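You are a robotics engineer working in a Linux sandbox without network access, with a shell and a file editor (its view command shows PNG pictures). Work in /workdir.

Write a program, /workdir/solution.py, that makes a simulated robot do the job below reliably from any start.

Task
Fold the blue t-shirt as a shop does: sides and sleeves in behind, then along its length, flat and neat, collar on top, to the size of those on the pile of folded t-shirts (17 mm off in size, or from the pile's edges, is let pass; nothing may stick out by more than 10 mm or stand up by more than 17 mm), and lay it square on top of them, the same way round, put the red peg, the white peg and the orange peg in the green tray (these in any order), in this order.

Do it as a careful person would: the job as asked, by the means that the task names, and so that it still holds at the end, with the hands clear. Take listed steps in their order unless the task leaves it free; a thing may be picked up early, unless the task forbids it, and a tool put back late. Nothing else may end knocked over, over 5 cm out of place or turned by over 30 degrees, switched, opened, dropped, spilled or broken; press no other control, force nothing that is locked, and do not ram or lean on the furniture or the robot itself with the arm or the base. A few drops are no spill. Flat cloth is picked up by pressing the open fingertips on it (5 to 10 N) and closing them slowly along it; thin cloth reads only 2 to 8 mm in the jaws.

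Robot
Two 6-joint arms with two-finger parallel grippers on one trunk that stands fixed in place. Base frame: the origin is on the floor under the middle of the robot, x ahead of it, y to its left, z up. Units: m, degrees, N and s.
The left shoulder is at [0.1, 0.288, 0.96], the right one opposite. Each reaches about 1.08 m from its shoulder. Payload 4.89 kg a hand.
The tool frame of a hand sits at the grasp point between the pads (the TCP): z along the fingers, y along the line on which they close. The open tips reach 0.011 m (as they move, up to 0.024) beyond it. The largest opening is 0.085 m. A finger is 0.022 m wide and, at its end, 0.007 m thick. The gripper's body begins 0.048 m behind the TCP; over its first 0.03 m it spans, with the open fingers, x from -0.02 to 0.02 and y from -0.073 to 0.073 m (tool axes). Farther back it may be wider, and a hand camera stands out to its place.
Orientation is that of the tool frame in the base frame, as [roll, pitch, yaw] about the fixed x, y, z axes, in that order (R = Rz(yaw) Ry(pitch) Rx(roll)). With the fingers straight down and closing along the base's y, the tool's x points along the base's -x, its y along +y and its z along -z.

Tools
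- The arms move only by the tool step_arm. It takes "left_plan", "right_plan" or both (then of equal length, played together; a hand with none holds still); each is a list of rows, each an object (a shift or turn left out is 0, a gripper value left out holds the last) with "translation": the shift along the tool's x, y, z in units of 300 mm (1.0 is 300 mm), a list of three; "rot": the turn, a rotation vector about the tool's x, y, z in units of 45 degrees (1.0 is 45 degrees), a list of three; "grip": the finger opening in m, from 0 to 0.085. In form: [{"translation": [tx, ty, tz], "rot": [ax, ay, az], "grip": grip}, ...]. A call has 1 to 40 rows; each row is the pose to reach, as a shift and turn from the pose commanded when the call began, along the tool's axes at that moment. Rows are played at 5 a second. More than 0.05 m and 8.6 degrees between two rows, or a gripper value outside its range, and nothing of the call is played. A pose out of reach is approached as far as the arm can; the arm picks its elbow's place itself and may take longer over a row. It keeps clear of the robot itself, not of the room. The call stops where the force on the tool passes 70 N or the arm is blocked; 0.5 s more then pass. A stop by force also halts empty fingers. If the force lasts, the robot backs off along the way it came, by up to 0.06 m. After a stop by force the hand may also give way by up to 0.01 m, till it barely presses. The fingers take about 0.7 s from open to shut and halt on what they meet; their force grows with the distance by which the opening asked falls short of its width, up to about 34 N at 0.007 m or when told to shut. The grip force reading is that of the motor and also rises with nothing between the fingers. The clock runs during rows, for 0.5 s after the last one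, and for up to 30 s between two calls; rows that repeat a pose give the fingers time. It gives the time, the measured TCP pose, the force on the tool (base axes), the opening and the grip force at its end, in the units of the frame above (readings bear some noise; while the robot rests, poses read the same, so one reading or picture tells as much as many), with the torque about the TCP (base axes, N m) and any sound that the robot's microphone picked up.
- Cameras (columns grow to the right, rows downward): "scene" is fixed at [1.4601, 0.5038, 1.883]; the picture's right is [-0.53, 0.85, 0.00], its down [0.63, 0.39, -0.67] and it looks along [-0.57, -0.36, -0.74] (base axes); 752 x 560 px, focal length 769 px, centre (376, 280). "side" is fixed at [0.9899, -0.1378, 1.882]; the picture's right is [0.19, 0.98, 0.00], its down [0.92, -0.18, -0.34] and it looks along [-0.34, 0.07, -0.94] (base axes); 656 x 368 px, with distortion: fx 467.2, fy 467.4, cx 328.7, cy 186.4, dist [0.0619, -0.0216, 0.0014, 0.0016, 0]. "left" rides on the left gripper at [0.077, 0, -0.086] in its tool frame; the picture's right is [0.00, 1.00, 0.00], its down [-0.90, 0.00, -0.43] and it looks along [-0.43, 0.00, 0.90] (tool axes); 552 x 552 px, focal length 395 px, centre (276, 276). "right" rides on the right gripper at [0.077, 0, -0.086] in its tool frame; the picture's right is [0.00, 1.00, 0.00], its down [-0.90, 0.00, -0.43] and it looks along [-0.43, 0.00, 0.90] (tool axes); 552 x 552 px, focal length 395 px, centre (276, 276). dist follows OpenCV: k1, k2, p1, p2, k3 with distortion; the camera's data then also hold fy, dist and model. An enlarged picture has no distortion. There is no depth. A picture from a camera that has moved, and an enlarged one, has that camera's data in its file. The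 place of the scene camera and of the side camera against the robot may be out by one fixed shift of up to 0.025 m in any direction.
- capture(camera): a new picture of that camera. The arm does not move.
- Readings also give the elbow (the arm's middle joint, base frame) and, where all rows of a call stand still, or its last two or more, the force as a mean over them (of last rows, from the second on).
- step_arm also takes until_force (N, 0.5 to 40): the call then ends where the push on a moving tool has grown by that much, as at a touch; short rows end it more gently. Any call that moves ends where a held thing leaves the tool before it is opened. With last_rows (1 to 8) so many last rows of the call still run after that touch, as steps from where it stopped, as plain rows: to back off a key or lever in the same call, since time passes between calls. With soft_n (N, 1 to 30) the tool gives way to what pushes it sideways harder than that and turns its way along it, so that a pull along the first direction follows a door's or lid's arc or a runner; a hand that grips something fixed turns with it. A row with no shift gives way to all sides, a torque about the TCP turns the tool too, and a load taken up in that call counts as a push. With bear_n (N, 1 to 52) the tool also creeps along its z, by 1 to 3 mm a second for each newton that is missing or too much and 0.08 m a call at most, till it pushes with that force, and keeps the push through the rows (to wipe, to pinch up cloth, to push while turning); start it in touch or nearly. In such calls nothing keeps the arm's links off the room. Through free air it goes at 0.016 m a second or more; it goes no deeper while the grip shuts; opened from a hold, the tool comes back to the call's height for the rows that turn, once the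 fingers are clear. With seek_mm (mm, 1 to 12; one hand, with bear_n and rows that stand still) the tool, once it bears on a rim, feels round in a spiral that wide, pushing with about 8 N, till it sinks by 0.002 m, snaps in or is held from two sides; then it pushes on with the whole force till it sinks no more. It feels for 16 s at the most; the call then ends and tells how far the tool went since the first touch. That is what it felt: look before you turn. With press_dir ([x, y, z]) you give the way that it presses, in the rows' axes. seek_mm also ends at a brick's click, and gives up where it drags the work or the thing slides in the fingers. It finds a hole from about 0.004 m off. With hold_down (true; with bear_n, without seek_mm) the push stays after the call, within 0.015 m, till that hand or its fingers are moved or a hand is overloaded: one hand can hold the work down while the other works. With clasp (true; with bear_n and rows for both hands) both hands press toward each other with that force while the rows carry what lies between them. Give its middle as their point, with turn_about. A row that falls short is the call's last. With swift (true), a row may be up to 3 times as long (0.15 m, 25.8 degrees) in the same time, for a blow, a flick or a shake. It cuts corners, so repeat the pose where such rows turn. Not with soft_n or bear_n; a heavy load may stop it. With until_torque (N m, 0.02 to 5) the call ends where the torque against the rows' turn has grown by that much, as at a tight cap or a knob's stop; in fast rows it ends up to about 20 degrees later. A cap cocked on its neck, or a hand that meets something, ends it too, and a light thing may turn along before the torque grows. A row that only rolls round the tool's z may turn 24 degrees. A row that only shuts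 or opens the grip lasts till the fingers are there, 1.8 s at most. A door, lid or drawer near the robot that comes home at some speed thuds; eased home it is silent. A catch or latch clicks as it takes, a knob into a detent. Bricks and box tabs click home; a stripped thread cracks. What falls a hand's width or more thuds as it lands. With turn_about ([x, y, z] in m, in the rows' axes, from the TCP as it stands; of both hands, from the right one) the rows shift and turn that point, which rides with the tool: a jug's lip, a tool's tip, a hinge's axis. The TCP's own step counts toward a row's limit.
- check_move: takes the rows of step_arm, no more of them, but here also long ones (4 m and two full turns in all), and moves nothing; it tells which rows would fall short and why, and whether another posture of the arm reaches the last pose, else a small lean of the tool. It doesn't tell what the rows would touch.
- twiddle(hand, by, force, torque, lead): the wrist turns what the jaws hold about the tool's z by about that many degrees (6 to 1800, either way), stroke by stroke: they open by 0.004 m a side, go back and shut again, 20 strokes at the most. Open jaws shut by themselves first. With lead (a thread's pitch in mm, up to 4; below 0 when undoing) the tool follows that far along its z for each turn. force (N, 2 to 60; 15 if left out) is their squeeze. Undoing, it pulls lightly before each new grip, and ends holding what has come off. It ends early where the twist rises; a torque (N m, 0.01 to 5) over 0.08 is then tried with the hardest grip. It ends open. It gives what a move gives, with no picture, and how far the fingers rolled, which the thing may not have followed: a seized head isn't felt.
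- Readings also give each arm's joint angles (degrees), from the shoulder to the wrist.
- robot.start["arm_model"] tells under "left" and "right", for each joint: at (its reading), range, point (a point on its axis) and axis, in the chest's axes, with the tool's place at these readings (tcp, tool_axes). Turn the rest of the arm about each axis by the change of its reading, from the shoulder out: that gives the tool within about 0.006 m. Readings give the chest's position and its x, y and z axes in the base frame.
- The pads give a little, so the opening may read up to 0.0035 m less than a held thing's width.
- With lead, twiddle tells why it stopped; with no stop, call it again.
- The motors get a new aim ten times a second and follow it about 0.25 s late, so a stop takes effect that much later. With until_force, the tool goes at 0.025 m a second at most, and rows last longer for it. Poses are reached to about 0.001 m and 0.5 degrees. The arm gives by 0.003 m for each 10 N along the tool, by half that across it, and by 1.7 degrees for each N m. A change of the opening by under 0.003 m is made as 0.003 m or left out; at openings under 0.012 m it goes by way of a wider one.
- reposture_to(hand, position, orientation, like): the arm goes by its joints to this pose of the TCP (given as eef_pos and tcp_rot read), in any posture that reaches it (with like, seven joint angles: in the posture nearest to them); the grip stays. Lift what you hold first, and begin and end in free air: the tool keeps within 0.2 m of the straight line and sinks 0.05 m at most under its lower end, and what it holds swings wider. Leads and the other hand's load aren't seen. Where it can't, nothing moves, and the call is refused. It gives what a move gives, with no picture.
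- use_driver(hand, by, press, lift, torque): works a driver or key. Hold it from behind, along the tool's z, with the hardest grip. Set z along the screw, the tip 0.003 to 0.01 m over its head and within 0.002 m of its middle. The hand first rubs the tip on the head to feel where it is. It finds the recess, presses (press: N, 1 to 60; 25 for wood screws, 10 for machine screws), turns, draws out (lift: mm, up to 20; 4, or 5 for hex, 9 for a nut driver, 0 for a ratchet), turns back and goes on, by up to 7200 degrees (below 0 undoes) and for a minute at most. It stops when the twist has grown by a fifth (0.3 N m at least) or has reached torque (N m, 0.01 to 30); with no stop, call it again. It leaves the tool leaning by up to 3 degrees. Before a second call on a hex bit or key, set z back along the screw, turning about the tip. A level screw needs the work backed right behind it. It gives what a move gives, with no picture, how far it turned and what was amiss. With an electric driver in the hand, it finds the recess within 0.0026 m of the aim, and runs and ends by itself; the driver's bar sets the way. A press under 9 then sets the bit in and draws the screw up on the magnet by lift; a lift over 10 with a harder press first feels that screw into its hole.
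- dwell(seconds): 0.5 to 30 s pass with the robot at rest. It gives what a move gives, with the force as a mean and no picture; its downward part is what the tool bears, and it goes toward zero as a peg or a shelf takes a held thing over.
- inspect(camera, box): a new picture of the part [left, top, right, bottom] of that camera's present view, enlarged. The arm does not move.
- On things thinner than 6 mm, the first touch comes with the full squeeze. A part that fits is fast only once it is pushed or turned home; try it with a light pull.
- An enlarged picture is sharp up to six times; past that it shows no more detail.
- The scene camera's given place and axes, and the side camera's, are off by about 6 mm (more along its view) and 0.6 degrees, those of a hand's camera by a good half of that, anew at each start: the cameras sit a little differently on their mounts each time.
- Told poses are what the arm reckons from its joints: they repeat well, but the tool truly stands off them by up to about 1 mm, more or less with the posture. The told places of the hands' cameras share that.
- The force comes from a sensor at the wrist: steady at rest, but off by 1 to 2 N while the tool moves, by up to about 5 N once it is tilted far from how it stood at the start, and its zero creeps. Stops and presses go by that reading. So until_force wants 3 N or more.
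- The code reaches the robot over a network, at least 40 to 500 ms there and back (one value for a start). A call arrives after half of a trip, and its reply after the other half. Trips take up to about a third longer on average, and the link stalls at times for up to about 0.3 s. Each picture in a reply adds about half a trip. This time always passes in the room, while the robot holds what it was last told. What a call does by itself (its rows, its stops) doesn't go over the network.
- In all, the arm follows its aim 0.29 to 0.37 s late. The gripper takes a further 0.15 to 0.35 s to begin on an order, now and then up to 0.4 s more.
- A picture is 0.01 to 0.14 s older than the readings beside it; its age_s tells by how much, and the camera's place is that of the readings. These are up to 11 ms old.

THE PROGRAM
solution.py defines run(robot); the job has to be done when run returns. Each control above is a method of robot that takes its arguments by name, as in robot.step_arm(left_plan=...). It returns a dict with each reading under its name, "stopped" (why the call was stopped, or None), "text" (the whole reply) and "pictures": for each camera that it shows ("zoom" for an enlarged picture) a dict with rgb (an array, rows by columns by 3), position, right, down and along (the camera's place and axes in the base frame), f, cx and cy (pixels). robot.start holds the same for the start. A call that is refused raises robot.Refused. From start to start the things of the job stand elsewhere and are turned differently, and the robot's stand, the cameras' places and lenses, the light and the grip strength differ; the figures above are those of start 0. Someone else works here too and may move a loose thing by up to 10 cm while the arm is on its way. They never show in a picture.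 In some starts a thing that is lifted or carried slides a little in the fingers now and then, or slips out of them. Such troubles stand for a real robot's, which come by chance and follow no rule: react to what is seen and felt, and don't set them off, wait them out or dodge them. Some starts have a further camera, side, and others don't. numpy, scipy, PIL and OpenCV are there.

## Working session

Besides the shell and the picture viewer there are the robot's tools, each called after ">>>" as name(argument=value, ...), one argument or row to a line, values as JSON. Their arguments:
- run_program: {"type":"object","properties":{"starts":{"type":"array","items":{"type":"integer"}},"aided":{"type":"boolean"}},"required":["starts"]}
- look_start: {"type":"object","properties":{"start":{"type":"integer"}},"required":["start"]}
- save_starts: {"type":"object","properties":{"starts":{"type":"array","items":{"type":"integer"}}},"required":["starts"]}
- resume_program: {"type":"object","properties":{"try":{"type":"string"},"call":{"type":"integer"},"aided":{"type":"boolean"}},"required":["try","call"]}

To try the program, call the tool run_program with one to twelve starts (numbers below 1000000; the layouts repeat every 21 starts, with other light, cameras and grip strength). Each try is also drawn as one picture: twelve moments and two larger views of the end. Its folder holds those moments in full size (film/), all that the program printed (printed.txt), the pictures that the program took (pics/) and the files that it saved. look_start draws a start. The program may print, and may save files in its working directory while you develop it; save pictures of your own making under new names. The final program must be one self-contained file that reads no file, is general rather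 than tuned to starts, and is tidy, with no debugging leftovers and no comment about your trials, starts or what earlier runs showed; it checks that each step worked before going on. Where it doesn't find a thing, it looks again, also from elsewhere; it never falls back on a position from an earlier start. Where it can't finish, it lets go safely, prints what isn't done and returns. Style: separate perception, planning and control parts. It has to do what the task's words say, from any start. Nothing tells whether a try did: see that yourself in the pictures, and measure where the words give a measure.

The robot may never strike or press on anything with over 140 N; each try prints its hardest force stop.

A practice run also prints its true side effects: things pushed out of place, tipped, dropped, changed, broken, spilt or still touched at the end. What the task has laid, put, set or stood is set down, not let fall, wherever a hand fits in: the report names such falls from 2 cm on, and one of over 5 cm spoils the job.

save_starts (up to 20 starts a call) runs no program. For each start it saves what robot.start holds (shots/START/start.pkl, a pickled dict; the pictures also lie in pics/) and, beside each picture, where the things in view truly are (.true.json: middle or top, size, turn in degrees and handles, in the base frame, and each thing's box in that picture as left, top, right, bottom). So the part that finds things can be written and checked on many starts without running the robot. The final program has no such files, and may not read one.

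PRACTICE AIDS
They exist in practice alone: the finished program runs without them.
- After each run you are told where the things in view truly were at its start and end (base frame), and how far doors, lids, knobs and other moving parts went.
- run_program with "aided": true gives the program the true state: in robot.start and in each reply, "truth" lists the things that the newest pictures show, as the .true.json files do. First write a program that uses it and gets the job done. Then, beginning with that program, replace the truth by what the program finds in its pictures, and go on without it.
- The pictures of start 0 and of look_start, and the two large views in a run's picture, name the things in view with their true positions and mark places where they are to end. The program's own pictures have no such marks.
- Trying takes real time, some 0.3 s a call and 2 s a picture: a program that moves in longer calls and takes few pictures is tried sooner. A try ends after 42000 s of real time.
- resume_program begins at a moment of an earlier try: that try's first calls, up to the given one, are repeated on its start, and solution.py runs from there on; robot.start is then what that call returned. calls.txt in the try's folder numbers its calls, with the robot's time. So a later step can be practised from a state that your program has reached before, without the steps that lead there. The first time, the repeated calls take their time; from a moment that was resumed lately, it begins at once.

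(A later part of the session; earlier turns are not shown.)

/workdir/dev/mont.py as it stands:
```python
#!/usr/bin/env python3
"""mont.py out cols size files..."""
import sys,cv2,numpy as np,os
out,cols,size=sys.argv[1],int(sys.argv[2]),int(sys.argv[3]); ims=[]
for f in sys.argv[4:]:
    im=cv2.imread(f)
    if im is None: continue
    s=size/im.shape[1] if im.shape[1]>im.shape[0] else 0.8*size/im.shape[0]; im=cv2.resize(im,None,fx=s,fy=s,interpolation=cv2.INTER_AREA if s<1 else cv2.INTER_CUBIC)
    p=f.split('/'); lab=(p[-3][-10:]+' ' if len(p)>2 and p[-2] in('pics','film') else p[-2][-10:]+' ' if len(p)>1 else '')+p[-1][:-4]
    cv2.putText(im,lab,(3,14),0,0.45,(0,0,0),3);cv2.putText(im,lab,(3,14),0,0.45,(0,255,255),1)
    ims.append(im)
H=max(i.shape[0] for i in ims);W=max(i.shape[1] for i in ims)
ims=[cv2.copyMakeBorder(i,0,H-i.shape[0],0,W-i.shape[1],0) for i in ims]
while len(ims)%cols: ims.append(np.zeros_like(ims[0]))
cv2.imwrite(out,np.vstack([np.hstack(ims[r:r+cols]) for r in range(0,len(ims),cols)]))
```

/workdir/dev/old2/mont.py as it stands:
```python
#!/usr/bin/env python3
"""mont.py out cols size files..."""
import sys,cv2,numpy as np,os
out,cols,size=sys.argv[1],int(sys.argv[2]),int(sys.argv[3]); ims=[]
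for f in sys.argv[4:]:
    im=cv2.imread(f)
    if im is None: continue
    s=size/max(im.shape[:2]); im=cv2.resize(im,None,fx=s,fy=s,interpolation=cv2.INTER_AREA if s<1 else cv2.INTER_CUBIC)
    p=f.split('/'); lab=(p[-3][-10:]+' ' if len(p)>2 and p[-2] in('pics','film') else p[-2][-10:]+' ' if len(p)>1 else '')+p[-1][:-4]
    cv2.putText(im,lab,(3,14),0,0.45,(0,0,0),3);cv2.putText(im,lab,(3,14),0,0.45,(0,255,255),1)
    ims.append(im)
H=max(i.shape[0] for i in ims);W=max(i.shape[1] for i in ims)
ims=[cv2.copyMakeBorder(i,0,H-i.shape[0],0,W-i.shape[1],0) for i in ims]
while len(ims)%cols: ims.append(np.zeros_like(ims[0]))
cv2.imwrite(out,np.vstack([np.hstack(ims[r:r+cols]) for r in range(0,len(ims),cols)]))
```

```bash
cd /workdir && grep -n "found basket" runs/029_start63/log.txt | head -3; python dev/mont.py tmp/a.png 3 500 runs/029_start63/v0{1,7}*_the_basket.png runs/029_start63/v091_trouble.png runs/029_start78/v111_trouble.png runs/029_start78/v104_the_basket.png; ls runs/029_start63/v0{1,7}*_the_basket.png
```

```text
12:   found basket [0.98  0.258] 84
83:   found basket [0.981 0.259] 84
89:   found basket [0.979 0.26 ] 84
runs/029_start63/v011_the_basket.png
runs/029_start63/v072_the_basket.png
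runs/029_start63/v077_the_basket.png
```

View /workdir/tmp/a.png

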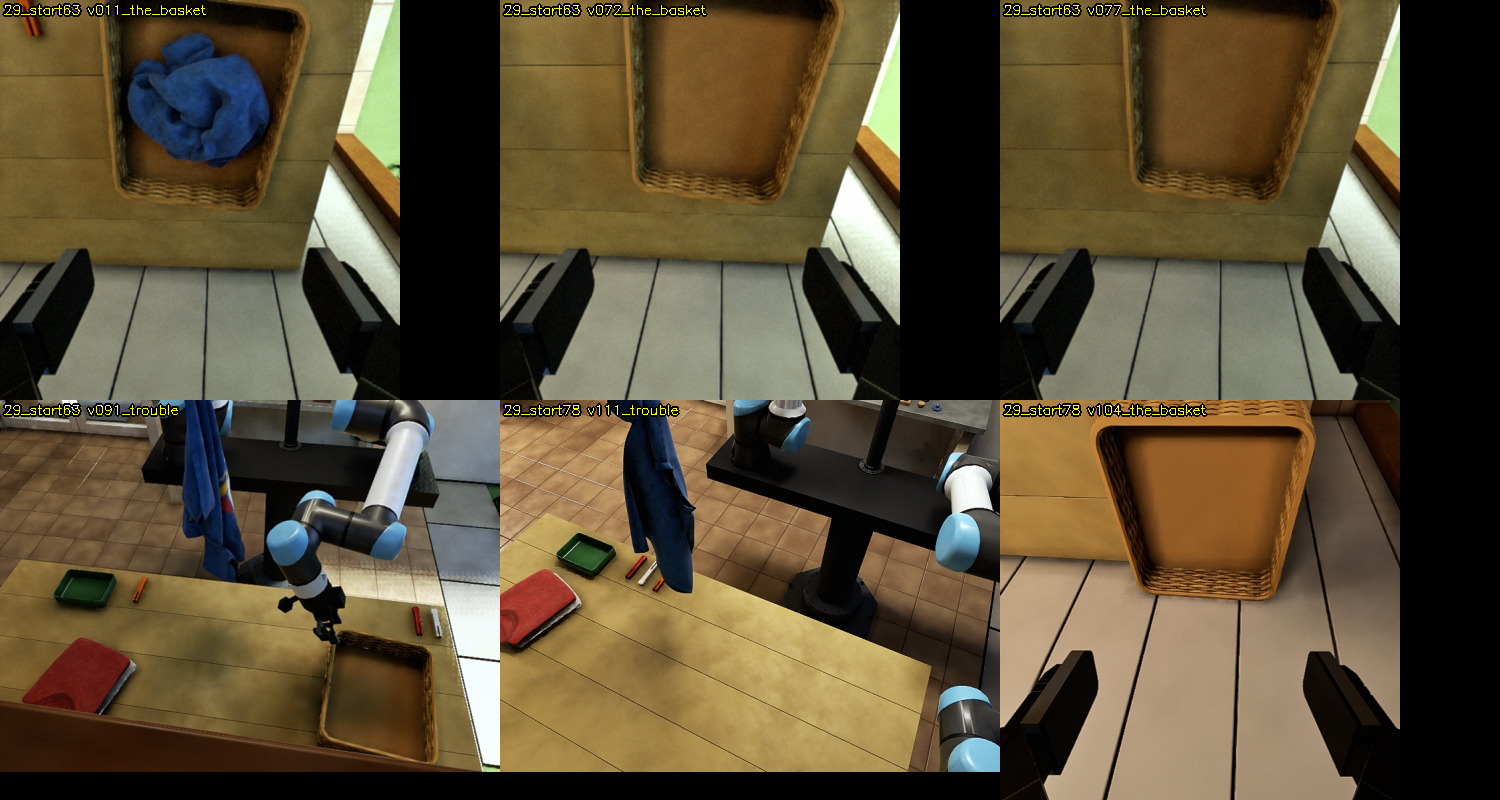

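```bash
cd /workdir && sed -n 613,790p runs/029_start67/log.txt | grep -v "^   fit\|^   side" | cut -c1-170 | awk 'NR>20' | head -130
```

```text
#492 PIC left state
#493 t1005+3.9 10r R9311 | l [0.846 0.365 0.803] [98  0  0] F[0.1 0.8 0.2] w0.0396 | r [0.91  0.02  0.806] [-82  -5  34] F[-1.5  0.1 -1.4] w0.04  
#494 t1008+3.0 3r R9317 | l [0.846 0.364 0.747] [98  0  0] F[-0.5  0.3  0.9] w0.0396 | r [0.91  0.019 0.752] [-82  -5  34] F[-1.6 -0.2 -0.5] w0.04  
#495 t1009+1.0 1r R9324 | l [0.846 0.365 0.744] [98  0  0] F[-0.7 -0.1  5.5] w0.04 | r [0.91  0.019 0.748] [-82  -5  34] F[-1.1  0.2  1.6] w0.04  
#496 t1010+0.9 1r R9330 | r [0.91  0.019 0.748] [-82  -5  34] F[-0.7  0.5  3.7] w0.04  
#497 t1016+5.8 1r R9385 | l [0.846 0.364 0.746] [98  0  0] F[-2.   0.2  7.7] w0.0032 | r [0.91  0.018 0.749] [-82  -5  34] F[-4.9 -2.2  7.6] w0.0024  
#498 t1018+2.7 9r R9405 | l [0.791 0.337 1.19 ] [90 30  0] F[ 0.3  0.8 -0.6] w0.0032 | r [0.792 0.006 1.189] [-90  30   0] F[ 2.5 -0.8 -0.7] w0.0024  
#499 t1021+3.1 11r R9426 | l [0.791 0.382 1.19 ] [90 30  0] F[ 0.6 -1.  -0.3] w0.0032 | r [ 0.793 -0.04   1.189] [-90  30   0] F[ 2.4  1.8 -0.6] w0.0024 stopped in row 11
   span 0.42236510928709303
#500 PIC scene sidehang
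#501 t1024+2.8 8r R9444 | l [1.055 0.381 1.162] [90 41  0] F[ 0.7 -0.4  0.3] w0.0027 | r [ 1.053 -0.038  1.159] [-90  58  20] F[ 3.3  0.6 -1.5] w0.0024  
#502 t1028+4.3 17r R9474 | l [0.648 0.381 0.756] [90 38  0] F[ 1.1 -0.7  0.2] w0.0027 | r [ 0.645 -0.038  0.756] [-90  38   0] F[ 3.5  0.7 -0.2] w0.0024  
#503 t1030+1.4 3r R9482 | l [0.648 0.381 0.76 ] [90 38  0] F[0.6 0.9 0. ] w0.0281 | r [ 0.645 -0.038  0.76 ] [-90  38   0] F[ 2.9 -0.5 -0.6] w0.0284  
#504 t1031+0.9 1r R9486 | l [0.616 0.381 0.789] [90 39  0] F[0.5 1.1 0.3] w0.0281 | r [ 0.614 -0.038  0.79 ] [-90  38   0] F[ 2.6 -0.3 -0.4] w0.0284  
#505 t1034+2.9 8r R9488 | l [0.752 0.202 1.204] [ 0  0 -4] F[0.3 0.3 0.7] w0.0848  
#506 PIC left state
   pinch off right -25 [0.938 0.044] 0
#507 t1038+3.8 10r R9491 | l [0.831 0.366 0.803] [105   0   0] F[-0.1  0.   0.4] w0.0404 | r [0.938 0.041 0.808] [-101    6   31] F[-0.8 -0.2 -0.5] w0.0404  
#508 t1040+3.0 3r R9498 | l [0.831 0.367 0.747] [104   0   0] F[-0.2  0.3  0.9] w0.0404 | r [0.937 0.041 0.751] [-101    6   31] F[-0.8 -0.2 -0.7] w0.0404  
#509 t1042+1.0 1r R9503 | l [0.831 0.367 0.744] [104   0   0] F[-1.   0.4  5.9] w0.0408 | r [0.937 0.041 0.749] [-101    6   31] F[-0.9 -0.3  4.1] w0.0404  
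#510 t1043+1.5 1r R9514 | l [0.831 0.366 0.746] [104   0   0] F[-2.3  0.7  8.5] w0.0032 | r [0.937 0.041 0.75 ] [-101    6   31] F[-2.   0.2  5.3] w0.002  
#511 t1046+2.6 9r R9533 | l [0.792 0.336 1.188] [90 30  0] F[ 0.1  0.1 -0.4] w0.0032 | r [0.792 0.007 1.186] [-90  30   0] F[ 2.5 -0.2 -0.7] w0.002  
#512 t1048+2.6 11r R9553 | l [0.792 0.368 1.187] [90 30  0] F[ 0.3 -1.5 -0.2] w0.0032 | r [ 0.792 -0.026  1.186] [-90  30   0] F[ 2.   1.8 -0.6] w0.002 stopped in row 10 
   span 0.39404585258352526
#513 PIC scene sidehang
#514 t1051+2.8 8r R9576 | l [1.055 0.365 1.161] [90 41 -1] F[ 0.6 -0.6  0.1] w0.0032 | r [ 1.047 -0.025  1.161] [-90  58  21] F[ 3.2  0.5 -1.5] w0.002  
#515 t1055+4.3 17r R9607 | l [0.647 0.367 0.756] [90 38  0] F[ 0.6 -1.2  0.5] w0.0032 | r [ 0.647 -0.025  0.756] [-90  38   0] F[ 3.1  1.7 -0.1] w0.002  
#516 t1057+1.4 3r R9614 | l [0.647 0.367 0.76 ] [90 38  0] F[0.3 0.8 0.5] w0.0284 | r [ 0.647 -0.025  0.76 ] [-90  38   0] F[ 2.9 -0.5 -0.5] w0.0281  
#517 t1058+0.9 1r R9615 | l [0.616 0.367 0.79 ] [90 38  0] F[ 0.4  0.6 -0.1] w0.0284 | r [ 0.615 -0.026  0.79 ] [-90  38   0] F[ 2.9 -0.9 -0.6] w0.0281  
#518 t1060+2.5 8r R9617 | l [0.751 0.202 1.205] [-1  0 -4] F[0.3 0.5 0.6] w0.0853  
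#519 PIC left state
   pinch off right -15 [0.925 0.048] 0
#520 t1064+4.0 10r R9621 | l [0.835 0.373 0.802] [100   0   0] F[-0.4  0.4  0.6] w0.0404 | r [0.924 0.045 0.8  ] [-94   2  32] F[-0.7 -0.3 -1.1] w0.04  
#521 t1067+3.0 3r R9629 | l [0.835 0.372 0.747] [101   0   0] F[-0.3  0.5  1.3] w0.0404 | r [0.925 0.046 0.753] [-94   2  32] F[-1.3  0.  -0.8] w0.04  
#522 t1068+1.0 1r R9635 | l [0.835 0.372 0.744] [101   0   0] F[-0.5 -0.1  5.4] w0.0408 | r [0.925 0.046 0.75 ] [-94   2  32] F[-1.3  0.1  1.7] w0.04  
#523 t1069+0.9 1r R9641 | r [0.925 0.046 0.75 ] [-94   2  32] F[-0.7  0.2  4.1] w0.04  
#524 t1071+1.6 1r R9653 | l [0.835 0.372 0.746] [101   0   0] F[-1.3  0.5  7.7] w0.002 | r [0.926 0.046 0.751] [-94   3  32] F[-2.8 -0.1  6.8] w0.0024  
#525 t1073+2.6 9r R9673 | l [0.79  0.335 1.187] [90 30  0] F[ 0.   0.8 -0.6] w0.002 | r [0.789 0.008 1.187] [-90  30   0] F[ 2.4 -0.1 -0.9] w0.0024  
#526 t1076+2.8 11r R9693 | l [0.79  0.372 1.187] [90 30  0] F[-0.1 -1.5  0.2] w0.002 | r [ 0.788 -0.03   1.187] [-90  30   0] F[ 2.6  1.5 -0.8] w0.0024 stopped in row 11 
   span 0.40181652440436044
#527 PIC scene sidehang
#528 t1079+2.8 8r R9713 | l [1.055 0.369 1.161] [90 41 -1] F[ 0.1  0.  -0.1] w0.002 | r [ 1.049 -0.027  1.16 ] [-90  58  21] F[ 3.4  0.3 -1.3] w0.0024  
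#529 t1083+4.2 17r R9744 | l [0.645 0.37  0.757] [90 38  0] F[ 0.8 -0.5  0.9] w0.002 | r [ 0.646 -0.027  0.756] [-90  38   0] F[ 3.1  1.1 -0.1] w0.0024  
#530 t1084+1.4 3r R9754 | l [0.646 0.37  0.761] [90 38  0] F[0.2 1.1 0.3] w0.0281 | r [ 0.646 -0.027  0.76 ] [-90  38   0] F[ 3.2 -0.9 -0.3] w0.0284  
#531 t1085+1.0 1r R9761 | l [0.615 0.37  0.79 ] [90 38  0] F[0.4 0.8 0.2] w0.0281 | r [ 0.615 -0.027  0.79 ] [-90  38   0] F[ 3.  -0.4 -0.6] w0.0284  
#532 t1089+3.3 8r R9764 | l [0.752 0.204 1.205] [ 0 -1 -4] F[-0.3  0.1  0.1] w0.0853  
#533 PIC left state
#534 t1093+4.1 6r R9768 | l [0.924 0.031 0.805] [-31   7  -4] F[0.1 0.7 0.5] w0.0404  
#535 t1096+3.0 3r R9775 | l [0.924 0.03  0.748] [-31   7  -4] F[-0.2  0.6  0.9] w0.0404  
#536 t1097+1.0 1r R9782 | l [0.924 0.031 0.745] [-31   7  -4] F[-0.1  1.   3.7] w0.0404  
#537 t1098+1.0 1r R9788 | l [0.924 0.031 0.745] [-31   7  -4] F[-0.4  1.1  5.7] w0.0404  
#538 t1099+1.6 1r R9798 | l [0.924 0.03  0.747] [-31   7  -4] F[-1.1 -0.3  8.6] w0.0024  
#539 t1101+1.9 6r R9811 | l [0.876 0.047 1.041] [-25  39 -17] F[ 1.7  1.  -0.5] w0.0024  
#540 t1102+1.0 1r R9816  
#541 t1105+2.8 10r R9830 | l [0.729 0.06  1.37 ] [-28  62 -33] F[2.7 1.6 0.9] w0.0024  
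#542 t1108+2.4 8r R9841 | r [ 0.694 -0.105  0.95 ] [78 12 55] F[-0.8 -0.9 -1.7] w0.0853  
#543 PIC right hang
#544 t1110+2.0 5r R9850 | r [ 0.585 -0.026  0.95 ] [31 48 29] F[ 2.7 -1.4 -1.7] w0.0853  
#545 PIC right hang
   lowest (array([0.713, 0.078, 0.905]), array([-0.001,  0.001]))
#546 t1112+2.3 2r R9862 | r [0.652 0.033 0.918] [37 56 43] F[ 2.7 -1.4 -1.8] w0.05  
#547 t1114+1.8 5r R9871 | r [0.723 0.087 0.918] [37 56 43] F[ 2.2 -1.5 -1.7] w0.05  
#548 t1116+2.5 1r R9891 | r [0.723 0.087 0.917] [37 56 43] F[ 2.4 -1.5 -1.7] w0.0027  
#549 t1119+2.6 9r R9918 | l [0.81  0.383 1.141] [-3 51 -3] F[ 0.9 -0.5  1.1] w0.0024 | r [ 0.81  -0.031  1.14 ] [28 45 24] F[ 2.6  0.2 -2.2] w0.0027  
#550 t1121+1.9 17r R9936 | l [0.81  0.4   1.141] [-3 51 -3] F[ 0.9 -1.7  1. ] w0.0024 | r [ 0.811 -0.049  1.138] [28 45 24] F[ 2.5  1.9 -2.1] w0.0027 stopped in row 6 (le
   span 0.4497331899562001
#551 PIC scene dhang
#552 t1123+2.2 6r R9957 | l [0.965 0.397 1.06 ] [-2 45 -1] F[ 0.1 -1.   0.3] w0.0024 | r [ 0.965 -0.045  1.062] [23 42 17] F[ 2.6  1.2 -1.6] w0.0027  
#553 t1126+3.4 13r R9989 | l [0.657 0.398 0.756] [-2 20  0] F[ 0.4 -1.   0.4] w0.0024 | r [ 0.655 -0.044  0.758] [32 17 11] F[2.1 1.4 3.1] w0.0027  
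#554 t1128+1.5 3r R10000 | l [0.657 0.398 0.759] [-2 20 -1] F[-0.2  0.7  0.1] w0.0284 | r [ 0.656 -0.044  0.761] [32 17 11] F[ 0.9 -0.2 -0.9] w0.0281  
#555 t1130+1.9 1r R10011 | l [0.639 0.398 0.789] [-2 20 -1] F[0.  0.9 0.1] w0.0284 | r [ 0.642 -0.052  0.791] [32 17 11] F[ 1.  -0.2 -0.7] w0.0281  
#556 t1132+2.6 8r R10019 | l [0.752 0.207 1.204] [ 0 -1 -3] F[-0.3  0.4  0.5] w0.0853  
#557 PIC left state
#558 t1135+2.7 6r R10022 | l [0.657 0.369 0.802] [83  0  0] F[-0.3  0.5  0.8] w0.0404  
#559 t1138+3.1 3r R10030 | l [0.657 0.369 0.746] [83  0  0] F[-0.1  0.   2.2] w0.0404  
#560 t1139+1.0 1r R10036 | l [0.657 0.368 0.745] [83  0  0] F[-1.2 -0.1 10.6] w0.0408  
#561 t1145+5.8 1r R10081 | l [0.657 0.368 0.746] [83  0  0] F[-3.2  0.6 14.6] w0.0036  
#562 t1147+2.5 9r R10098 | l [0.624 0.329 1.039] [-10  42  -7] F[ 0.8  1.2 -0.7] w0.0036  
#563 t1148+1.0 1r R10104  
#564 t1152+3.2 12r R10121 | l [0.73  0.061 1.369] [-28  62 -33] F[2.8 1.2 0.5] w0.0036  
#565 t1154+2.4 8r R10133 | r [ 0.695 -0.103  0.95 ] [78 12 55] F[-0.7 -0.9 -1.9] w0.0853  
#566 PIC right hang
#567 t1156+2.0 5r R10143 | r [ 0.586 -0.024  0.95 ] [31 48 29] F[ 2.5 -1.3 -1.6] w0.0853  
#568 PIC right hang
   lowest (array([0.749, 0.06 , 0.903]), array([-0.004,  0.01 ]))
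#569 t1158+2.2 2r R10153 | r [0.685 0.026 0.917] [35 58 40] F[ 2.7 -1.9 -1.5] w0.0504  
#570 t1160+1.7 5r R10161 | r [0.759 0.077 0.916] [35 57 40] F[ 2.5 -1.5 -2.2] w0.0504  
#571 t1162+2.2 1r R10172 | r [0.759 0.077 0.916] [35 58 40] F[ 2.5 -1.3 -2.1] w0.002  
#572 t1165+2.6 9r R10187 | l [0.811 0.385 1.14 ] [-3 51 -3] F[0.9 0.2 0.3] w0.0036 | r [ 0.811 -0.031  1.142] [27 46 24] F[ 2.5 -0.2 -1.6] w0.002  
#573 t1167+2.2 17r R10200 | l [0.811 0.409 1.139] [-3 51 -2] F[ 0.7 -1.4  0.8] w0.0036 | r [ 0.811 -0.055  1.141] [27 46 24] F[ 2.7  1.4 -2.2] w0.002 stopped in row 8 (le
   span 0.4642741601344588
#574 PIC scene dhang
#575 t1169+2.1 6r R10214 | l [0.965 0.405 1.06 ] [-1 45 -1] F[ 0.2 -0.9  0.5] w0.0036 | r [ 0.965 -0.053  1.059] [22 42 17] F[ 2.6  0.9 -1.4] w0.002  
#576 t1172+3.4 13r R10235 | l [0.656 0.405 0.756] [-1 20  0] F[ 0.2 -0.5  0.6] w0.0036 | r [ 0.656 -0.052  0.757] [31 17 11] F[2.  1.4 2.2] w0.002  
#577 t1174+1.4 3r R10244 | l [0.656 0.406 0.76 ] [-1 20  0] F[0.3 0.1 0.4] w0.0276 | r [ 0.656 -0.052  0.76 ] [31 17 10] F[ 1.3 -0.3 -0.5] w0.0281  
#578 t1175+1.0 1r R10249 | l [0.639 0.406 0.789] [-1 20  0] F[-0.3  0.2  0. ] w0.0276 | r [ 0.641 -0.061  0.79 ] [31 17 10] F[ 0.8 -0.2 -0.6] w0.0281  
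NOT DONE folding the t-shirt onto the pile the t-shirt could not be folded
#579 t1177+2.4 8r R10252  
#580 t1179+2.3 7r R10254 | r [ 0.923 -0.233  1.019] [1 9 5] F[ 1.  -0.5 -0.6] w0.0853  
#581 PIC right the_pile
   found pile [ 0.961 -0.212] 197.2
   push ('right', 270, 0) (array([ 0.949, -0.073]), np.float64(189.71181715992188))
#582 t1183+3.4 6r R10256 | r [ 0.999 -0.329  0.841] [107   7  11] F[ 0.  -0.1 -0.1] w0.0853  
#583 t1188+4.7 5r R10259 | r [ 0.998 -0.329  0.744] [107   7  11] F[ 0.3 -0.3 -0.1] w0.0853  
#584 t1192+4.2 17r R10263 | r [ 0.968 -0.176  0.74 ] [100   3  11] F[ 0.4 -0.3 -0.1] w0.0853  
#585 t1193+1.0 1r R10264 | r [ 0.969 -0.187  0.74 ] [100   3  11] F[0.1 0.1 0. ] w0.0853  
#586 t1194+1.5 3r R10265 | r [ 0.969 -0.187  0.82 ] [100   3  11] F[ 0.1 -0.2  0.1] w0.0853  
#587 t1196+1.9 6r R10266 | r [ 0.907 -0.111  1.017] [ 1 10  9] F[ 0.8 -0.3 -0.7] w0.0853  
#588 PIC right the_pile
   found pile [ 0.953 -0.076] 191.6
#589 t1200+3.4 7r R10269  
#590 t1201+1.9 1r R10270  
#591 t1204+2.1 6r R10271 | r [ 0.744 -0.19   0.93 ] [  0 -12   0] F[-0.7  0.   0.8] w0.0853  
#592 PIC right the_tray
   found tray [ 0.684 -0.19 ] -90.0
#593 t1207+3.1 6r R10274 | l [0.757 0.716 0.912] [  0 -12   0] F[-0.9 -0.3  1. ] w0.0848  
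#594 PIC left the_red_peg
   found red peg [0.701 0.72 ] 64.7
#595 t1210+2.9 5r R10276 | l [0.702 0.721 0.791] [65  0  0] F[-0.7  0.4  1. ] w0.04  
#596 t1212+2.6 3r R10277 | l [0.702 0.721 0.746] [65  0  0] F[-0.8  0.8  1. ] w0.04  
#597 t1214+1.5 1r R10279 | l [0.702 0.72  0.746] [65  0  0] F[-0.5  0.7  0.9] w0.0152  
#598 t1222+8.9 40r R10320 | l [ 0.66  -0.148  0.788] [-90   0   0] F[-0.6  1.5  0.4] w0.0152  
#599 t1224+1.3 2r R10337 | l [ 0.709 -0.189  0.787] [-90   0   0] F[-1.4  1.1  0.6] w0.0152  
#600 t1226+2.0 3r R10371 | l [ 0.709 -0.189  0.768] [-90   0   0] F[-1.1  1.2  2.8] w0.0149 stopped in row 3 (left hand): the force on the tool changed by as much as was 
#601 t1228+1.7 1r R10397 | l [ 0.709 -0.189  0.768] [-90   0   0] F[-0.1  0.7  0.8] w0.0252  
#602 t1229+1.4 3r R10411 | l [ 0.709 -0.189  0.817] [-90   0   0] F[-0.8  0.3  0.2] w0.0256  
#603 t1233+3.8 10r R10417 | r [ 0.736 -0.19   0.931] [  0 -12   0] F[-0.6  0.3  1.3] w0.0853  
#604 PIC right the_tray
   found tray [ 0.709 -0.325] -81.9
#605 t1235+2.1 1r R10419 | r [ 0.762 -0.19   0.912] [  0 -12   0] F[-0.9 -0.3  1.1] w0.0853  
```

View /workdir/runs/029_start67/film.png

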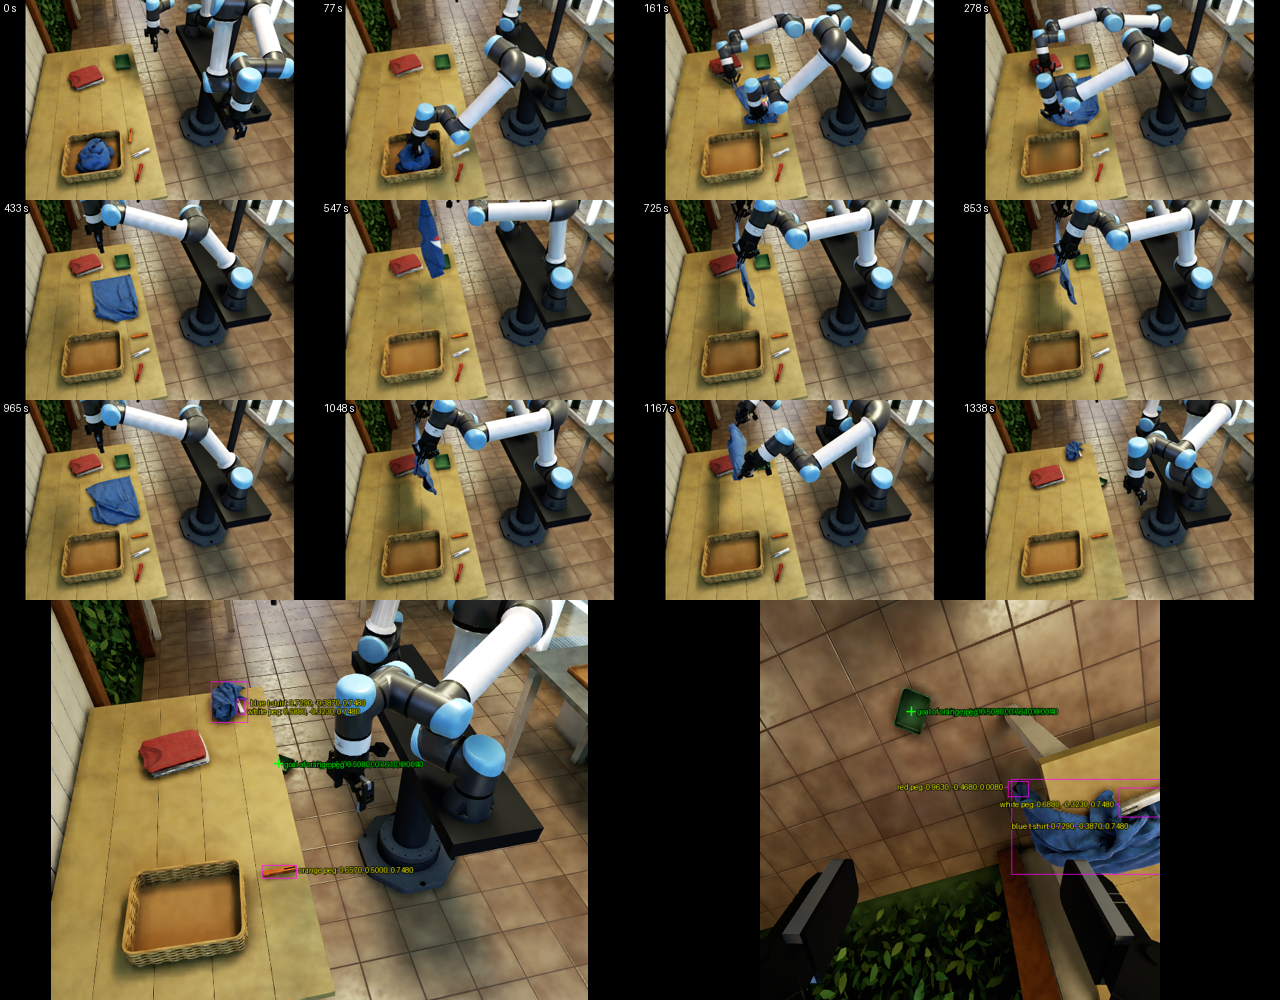

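```bash
cd /workdir && sed -n 10,62p runs/029_start73/log.txt | cut -c1-190; echo ...; sed -n 325,392p runs/029_start73/log.txt | cut -c1-150
```

```text
#10 t10+3.7 6r R15 | l [0.879 0.441 1.109] [0 4 1] F[0.1 0.1 0.2] w0.0853  
#11 PIC left the_basket
   found basket [0.909 0.443] 2
#12 t14+3.4 6r R20 | r [ 0.893 -0.305  1.078] [0 8 3] F[0.  0.2 0.4] w0.0853  
#13 PIC right the_pile
   found pile [ 0.932 -0.29 ] 167.1
#14 t17+3.7 6r R27 | r [ 0.661 -0.     0.783] [0 0 0] F[ 0.1 -0.3  0.7] w0.04  
#15 t21+3.8 27r R31 | r [ 0.662 -0.     0.743] [0 0 0] F[-0.2 -0.3  0.7] w0.04 stopped in row 16 (right hand): the force on the tool changed by as much as was asked; the commanded pose now  
table z 0.7407001523083929 right
#16 t24+2.7 9r R34 | l [0.73  0.382 0.912] [  0 -12   0] F[ 0.1 -1.2 -0.3] w0.0853  
#17 PIC left the_white_peg
   found white peg [0.678 0.382] -24.1
#18 t27+3.2 3r R38 | l [0.677 0.382 0.791] [-24   0   0] F[ 0.8 -0.6  0.6] w0.0396  
#19 t30+2.6 3r R40 | l [0.678 0.382 0.746] [-24   0   0] F[ 1.1 -0.3 -0.2] w0.0396  
#20 t31+1.4 1r R42 | l [0.678 0.382 0.746] [-24   0   0] F[ 1.   0.  -0.3] w0.0149  
#21 t34+2.7 5r R46 | l [0.651 0.577 0.77 ] [0 0 0] F[ 0.5 -0.5 -0.1] w0.0149  
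#22 t36+2.3 2r R49 | l [0.652 0.577 0.747] [0 0 0] F[ 0.5 -0.9  1.2] w0.0149 stopped in row 2 (left hand): the force on the tool changed by as much as was asked; the commanded pose now li 
#23 t38+2.3 1r R51 | l [0.651 0.577 0.747] [0 0 0] F[ 0.8 -0.4 -0.3] w0.0256  
#24 t40+1.4 3r R53 | l [0.651 0.577 0.797] [0 0 0] F[ 0.6 -0.5 -1.2] w0.0256  
#25 t42+1.8 2r R55 | l [0.706 0.576 0.913] [  0 -12   0] F[ 0.9 -0.6 -0.2] w0.0853  
#26 PIC left the_white_peg
   found white peg [0.651 0.575] 0.0
#27 t44+2.8 4r R59 | l [0.765 0.269 0.911] [  0 -12   0] F[ 0.1 -1.  -1.2] w0.0853  
#28 PIC left the_orange_peg
   found orange peg [0.714 0.269] -90.0
#29 t47+3.1 6r R63 | l [0.714 0.269 0.79 ] [-90   0   0] F[ 0.9 -0.2 -0.1] w0.04  
#30 t50+2.6 3r R66 | l [0.714 0.269 0.745] [-90   0   0] F[ 0.8 -0.2  0.1] w0.04  
#31 t52+1.8 1r R68 | l [0.714 0.269 0.745] [-90   0   0] F[0.7 0.  0.3] w0.0152  
#32 t57+5.2 22r R77 | l [0.652 0.627 0.77 ] [0 0 0] F[ 0.3 -0.6 -0.5] w0.0152  
#33 t59+1.7 2r R80 | l [0.652 0.628 0.754] [0 0 0] F[ 0.7 -0.6  0.5] w0.0152 stopped in row 2 (left hand): the force on the tool changed by as much as was asked; the commanded pose now li 
#34 t60+1.2 1r R81 | l [0.652 0.628 0.754] [0 0 0] F[ 0.8 -0.4  0. ] w0.0256  
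#35 t61+1.4 3r R83 | l [0.652 0.627 0.804] [0 0 0] F[ 0.5 -0.3 -1.2] w0.0256  
#36 t64+2.8 2r R85 | l [0.706 0.628 0.913] [  0 -12   0] F[ 0.4 -0.4 -0.7] w0.0853  
#37 PIC left the_orange_peg
   found orange peg [0.65  0.626] 0.0
#38 t67+2.6 6r R88 | r [ 0.91  -0.301  1.02 ] [0 5 3] F[-0.2  0.   0. ] w0.0853  
#39 PIC right the_pile
   found pile [ 0.931 -0.289] 167.2
#40 t68+1.6 3r R91 | r [ 0.931 -0.289  0.811] [8 0 0] F[-0.1 -0.2  0.3] w0.0853  
#41 t71+2.7 4r R94 | r [ 0.931 -0.289  0.772] [8 0 0] F[0.2 0.1 0. ] w0.0853 stopped in row 4 (right hand): the force on the tool changed by as much as was asked; the commanded pose now l 
#42 t72+1.3 3r R98 | r [ 0.933 -0.316  0.766] [9 0 1] F[-0.1  4.6 10.1] w0.086  
#43 t74+1.4 3r R101 | r [ 0.933 -0.317  0.81 ] [9 0 0] F[ 0.3  0.3 -0.2] w0.0853  
#44 t75+1.4 3r R102 | r [ 0.917 -0.326  1.024] [0 4 2] F[-0.2  0.   0. ] w0.0853  
#45 PIC right the_pile
   found pile [ 0.933 -0.31 ] 167.0
#46 t78+2.4 6r R106 | l [0.818 0.44  1.199] [0 6 1] F[ 0.  -0.5 -0.5] w0.0853  
#47 PIC left state
#48 t79+1.4 2r R108 | l [0.878 0.442 1.094] [1 4 0] F[0.4 0.  0.8] w0.0853  
#49 PIC left basket
#50 t81+2.3 3r R111 | l [0.895 0.447 0.868] [ 2 22  1] F[0.5 0.6 1.2] w0.04  
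#51 t85+3.6 4r R174 | l [0.896 0.447 0.798] [ 2 22  1] F[0.6 0.9 1.2] w0.04  
#52 t91+5.8 1r R386 | l [0.895 0.447 0.798] [ 2 22  1] F[0.3 1.1 1.2] w0.004  
#53 t92+1.6 4r R439 | l [0.896 0.447 0.898] [ 2 22  1] F[0.3 1.  0.2] w0.004  
...
#268 t530+1.8 1r R6420 | l [0.716 0.646 0.748] [14  0  0] F[1.1 0.  0. ] w0.0152  
#269 t535+4.2 17r R6426 | l [ 0.662 -0.001  0.756] [0 0 0] F[ 0.7  0.7 -0.8] w0.0149  
#270 t536+1.3 1r R6428 | l [ 0.662 -0.001  0.749] [0 0 0] F[ 1.3  0.7 -0.2] w0.0149 stopped in row 1 (left hand): the force on the tool changed by as 
#271 t538+1.8 1r R6430 | l [ 0.662 -0.001  0.749] [0 0 0] F[ 1.5  0.9 -0.2] w0.0256  
#272 t539+1.4 3r R6431 | l [ 0.662 -0.001  0.8  ] [0 0 0] F[ 0.8 -0.2 -1. ] w0.0256  
#273 t542+2.5 8r R6433 | r [ 0.737 -0.391  0.933] [  0 -12   0] F[-0.4 -0.7  0.3] w0.0853  
#274 PIC right the_tray
   found tray [ 0.685 -0.391] -90.0
#275 t544+2.2 5r R6435 | r [ 0.712 -0.001  0.914] [  0 -12   0] F[ 0.1 -1.   0. ] w0.0853  
#276 PIC right the_red_peg
   found red peg [ 0.666 -0.001] 0.0
#277 t546+2.1 2r R6437 | r [ 0.663 -0.002  0.792] [0 0 0] F[0.3 0.1 0.1] w0.0396  
#278 t548+2.6 3r R6439 | r [ 0.663 -0.002  0.748] [0 0 0] F[0.1 0.3 0.4] w0.0396  
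#279 t550+1.6 1r R6441 | r [ 0.663 -0.002  0.748] [0 0 0] F[0.3 0.1 0.3] w0.0149  
#280 t553+3.2 12r R6445 | r [ 0.709 -0.393  0.79 ] [90  0  0] F[0.5 0.3 0. ] w0.0149  
#281 t556+2.8 3r R6449 | r [ 0.71  -0.392  0.751] [90  0  0] F[0.  0.2 0.1] w0.0149 stopped in row 3 (right hand): the force on the tool changed by as
#282 t558+1.4 1r R6451 | r [ 0.71  -0.392  0.751] [90  0  0] F[-0.4  0.1  0.3] w0.0252  
#283 t560+2.3 3r R6453 | r [ 0.709 -0.392  0.8  ] [90  0  0] F[ 0.2  0.4 -0.4] w0.0256  
#284 t562+2.0 6r R6454 | r [ 0.738 -0.391  0.932] [  0 -12   0] F[-0.3 -0.4 -0.3] w0.0853  
#285 PIC right the_tray
   found tray [ 0.688 -0.391] -90.0
#286 t563+1.2 1r R6456 | r [ 0.763 -0.392  0.913] [  0 -12   0] F[ 0.4 -0.1  0.1] w0.0853  
#287 PIC right the_red_peg
   found red peg [ 0.717 -0.392] -90.0
#288 t565+1.9 4r R6458  
#289 t566+1.6 4r R6459 | r [ 0.742 -0.391  0.932] [  0 -12   0] F[ 0.4 -0.2 -0.3] w0.0853  
#290 PIC right the_tray
   found tray [ 0.689 -0.391] 89.1
#291 t568+2.0 4r R6461 | l [0.705 0.574 0.913] [  0 -12   0] F[ 0.8  0.3 -1. ] w0.0853  
#292 PIC left the_white_peg
#293 t570+1.7 3r R6462 | l [0.686 0.615 1.034] [50 -8 -9] F[ 1.6  0.3 -1.5] w0.0853  
#294 PIC left the_white_peg
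#295 t572+2.2 6r R6464 | l [0.687 0.533 1.034] [-50  -8   9] F[ 0.1  0.3 -0.7] w0.0853  
#296 PIC left the_white_peg
#297 t575+2.8 7r R6467 | l [0.662 0.799 1.201] [ 0 -9  1] F[ 1.   0.2 -0.4] w0.0853 | r [ 0.659 -0.001  1.201] [ 0 -5  3] F[ 0.3 -0.4  0.4] w0.0853  
#298 PIC left scan
#299 PIC right scan
#300 t578+3.1 5r R6470 | l [0.662 0.401 1.201] [  0 -10   0] F[ 1.2 -0.3 -1. ] w0.0853 | r [ 0.659 -0.401  1.2  ] [  0 -10   0] F[-0.1  0.1  0. ] w0.0
#301 PIC left scan
#302 PIC right scan
#303 t582+3.5 5r R6474 | l [ 0.662 -0.001  1.201] [ 0 -6 -3] F[ 0.9  0.1 -0.8] w0.0853 | r [ 0.658 -0.801  1.199] [ 0 -9  0] F[-0.1 -0.5 -0.4] w0.0853
#304 PIC left scan
#305 PIC right scan
#306 t586+4.1 7r R6478 | r [ 0.859 -0.285  0.914] [  0 -12   0] F[ 0.2 -0.1  0.2] w0.0853  
#307 PIC right the_white_peg
#308 t588+2.5 3r R6481 | r [ 0.831 -0.247  1.035] [50 -6 -8] F[0.6 0.4 0. ] w0.0853  
#309 PIC right the_white_peg
#310 t591+2.2 6r R6483 | r [ 0.84  -0.328  1.034] [-50  -7   9] F[ 0.2 -0.2 -0.1] w0.0853  
#311 PIC right the_white_peg
#312 t593+2.6 6r R6485 | l [0.842 0.799 1.199] [ 0 16 11] F[-0.1  1.2 -0.8] w0.0853 | r [ 0.839 -0.001  1.201] [ 0 19 14] F[ 1.   0.  -0.6] w0.0853  
#313 PIC left scan
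#314 PIC right scan
#315 t596+2.3 5r R6488 | l [0.842 0.398 1.2  ] [0 5 0] F[ 0.2  0.9 -0.7] w0.0853 | r [ 0.839 -0.403  1.2  ] [0 6 1] F[0.1 0.1 0.4] w0.0853  
#316 PIC left scan
#317 PIC right scan
#318 t598+2.5 5r R6490 | l [ 0.841 -0.001  1.2  ] [  0  19 -13] F[1.1 0.8 0.1] w0.0853 | r [ 0.838 -0.802  1.2  ] [  0  17 -11] F[ 0.4  0.7 -0.1] w0.0
#319 PIC left scan
#320 PIC right scan
#321 t601+3.3 8r R6494 | r [ 0.778 -0.369  0.913] [  0 -12   0] F[ 0.2 -0.4  0.3] w0.0853  
#322 PIC right the_white_peg
#323 t603+1.6 3r R6496 | r [ 0.759 -0.329  1.034] [50 -7 -9] F[ 0.4 -0.8 -0.2] w0.0853  
#324 PIC right the_white_peg
#325 t605+2.2 6r R6498 | r [ 0.759 -0.411  1.033] [-50  -8   9] F[ 0.3  0.2 -0.2] w0.0853  
#326 PIC right the_white_peg
NOT DONE putting the white peg in the tray the white peg was not found
#327 t607+2.0 4r R6500  
#328 t609+1.8 4r R6502 | r [ 0.742 -0.391  0.932] [  0 -12   0] F[-0.3 -0.8  0.2] w0.0853  
#329 PIC right the_tray
```

View /workdir/runs/029_start73/film.png

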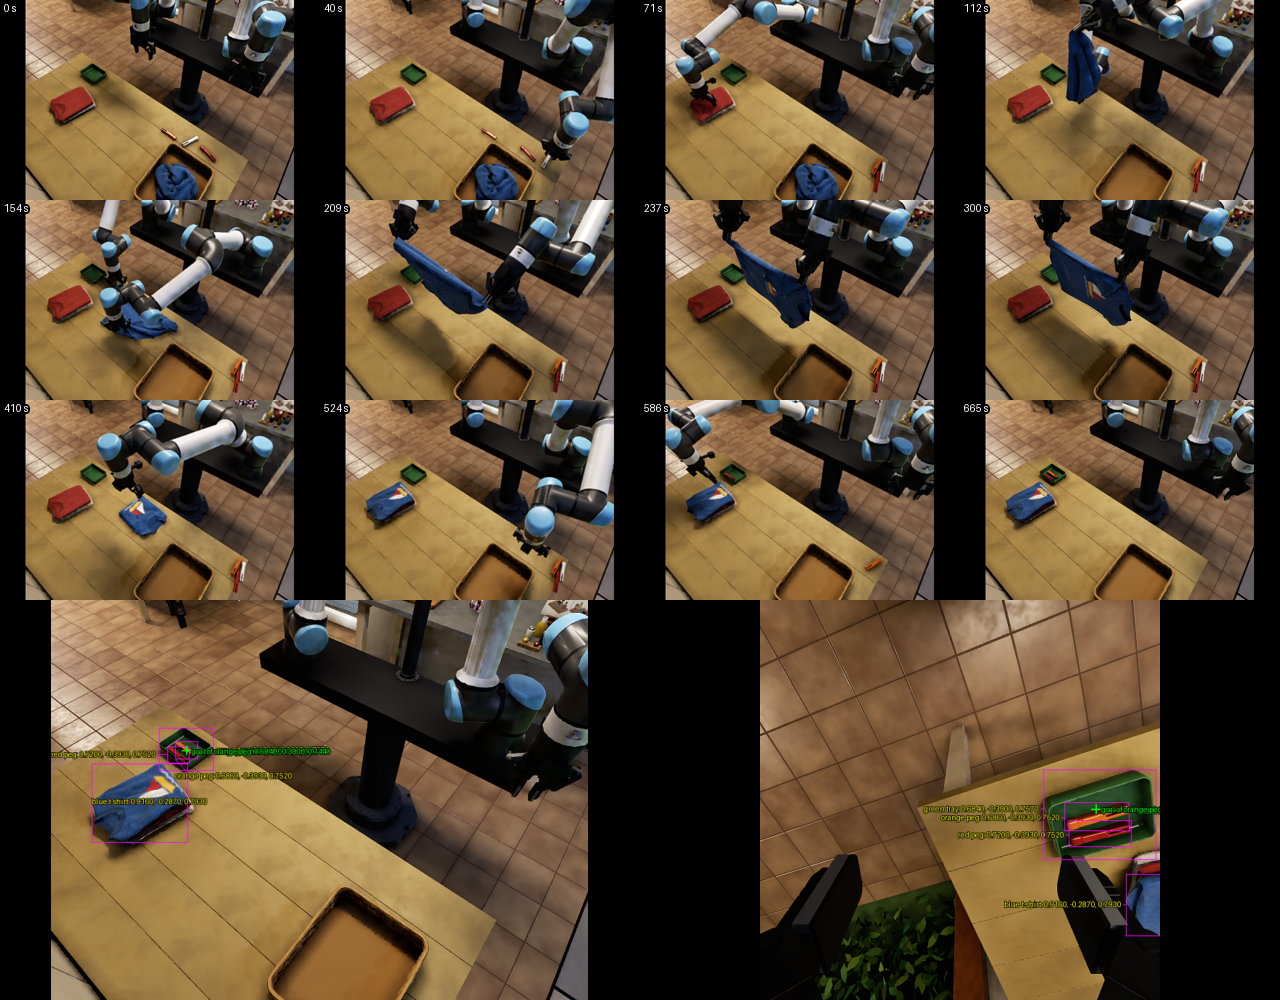

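```bash
cd /workdir && sed -n 312,326p runs/029_start73/log.txt | cut -c1-150; python dev/mont.py tmp/a.png 4 450 runs/029_start73/v026*.png runs/029_start73/v028*.png runs/029_start73/v037*.png runs/029_start73/v26[0-9]*peg.png; grep -n "dolly\|peg" runs/029_start73/printed.txt | head
```

```text
#258 t516+1.8 5r R6406 | r [ 0.912 -0.296  1.038] [0 6 3] F[ 0.2 -0.4 -0.5] w0.0853  
#259 PIC right the_pile
   found pile [ 0.926 -0.292] 170.5
#260 t518+2.2 6r R6408  
#261 t519+1.0 1r R6409  
#262 t522+2.5 4r R6411 | r [ 0.74  -0.393  0.933] [  0 -12   0] F[-0.1  0.3 -0.6] w0.0853  
#263 PIC right the_tray
   found tray [ 0.685 -0.391] -90.0
#264 t524+2.5 4r R6413 | l [0.734 0.485 0.913] [  0 -12   0] F[ 0.4 -0.5 -0.5] w0.0848  
#265 PIC left the_red_peg
   found red peg [0.716 0.646] 14.0
#266 t526+2.0 4r R6415 | l [0.716 0.646 0.793] [14  0  0] F[ 0.2  0.5 -0.5] w0.0404  
#267 t529+2.6 3r R6418 | l [0.716 0.646 0.748] [14  0  0] F[1.1 0.  0. ] w0.0404  
#268 t530+1.8 1r R6420 | l [0.716 0.646 0.748] [14  0  0] F[1.1 0.  0. ] w0.0152  
#269 t535+4.2 17r R6426 | l [ 0.662 -0.001  0.756] [0 0 0] F[ 0.7  0.7 -0.8] w0.0149  
1:Not done: putting the white peg in the tray; the white peg was not found.
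```

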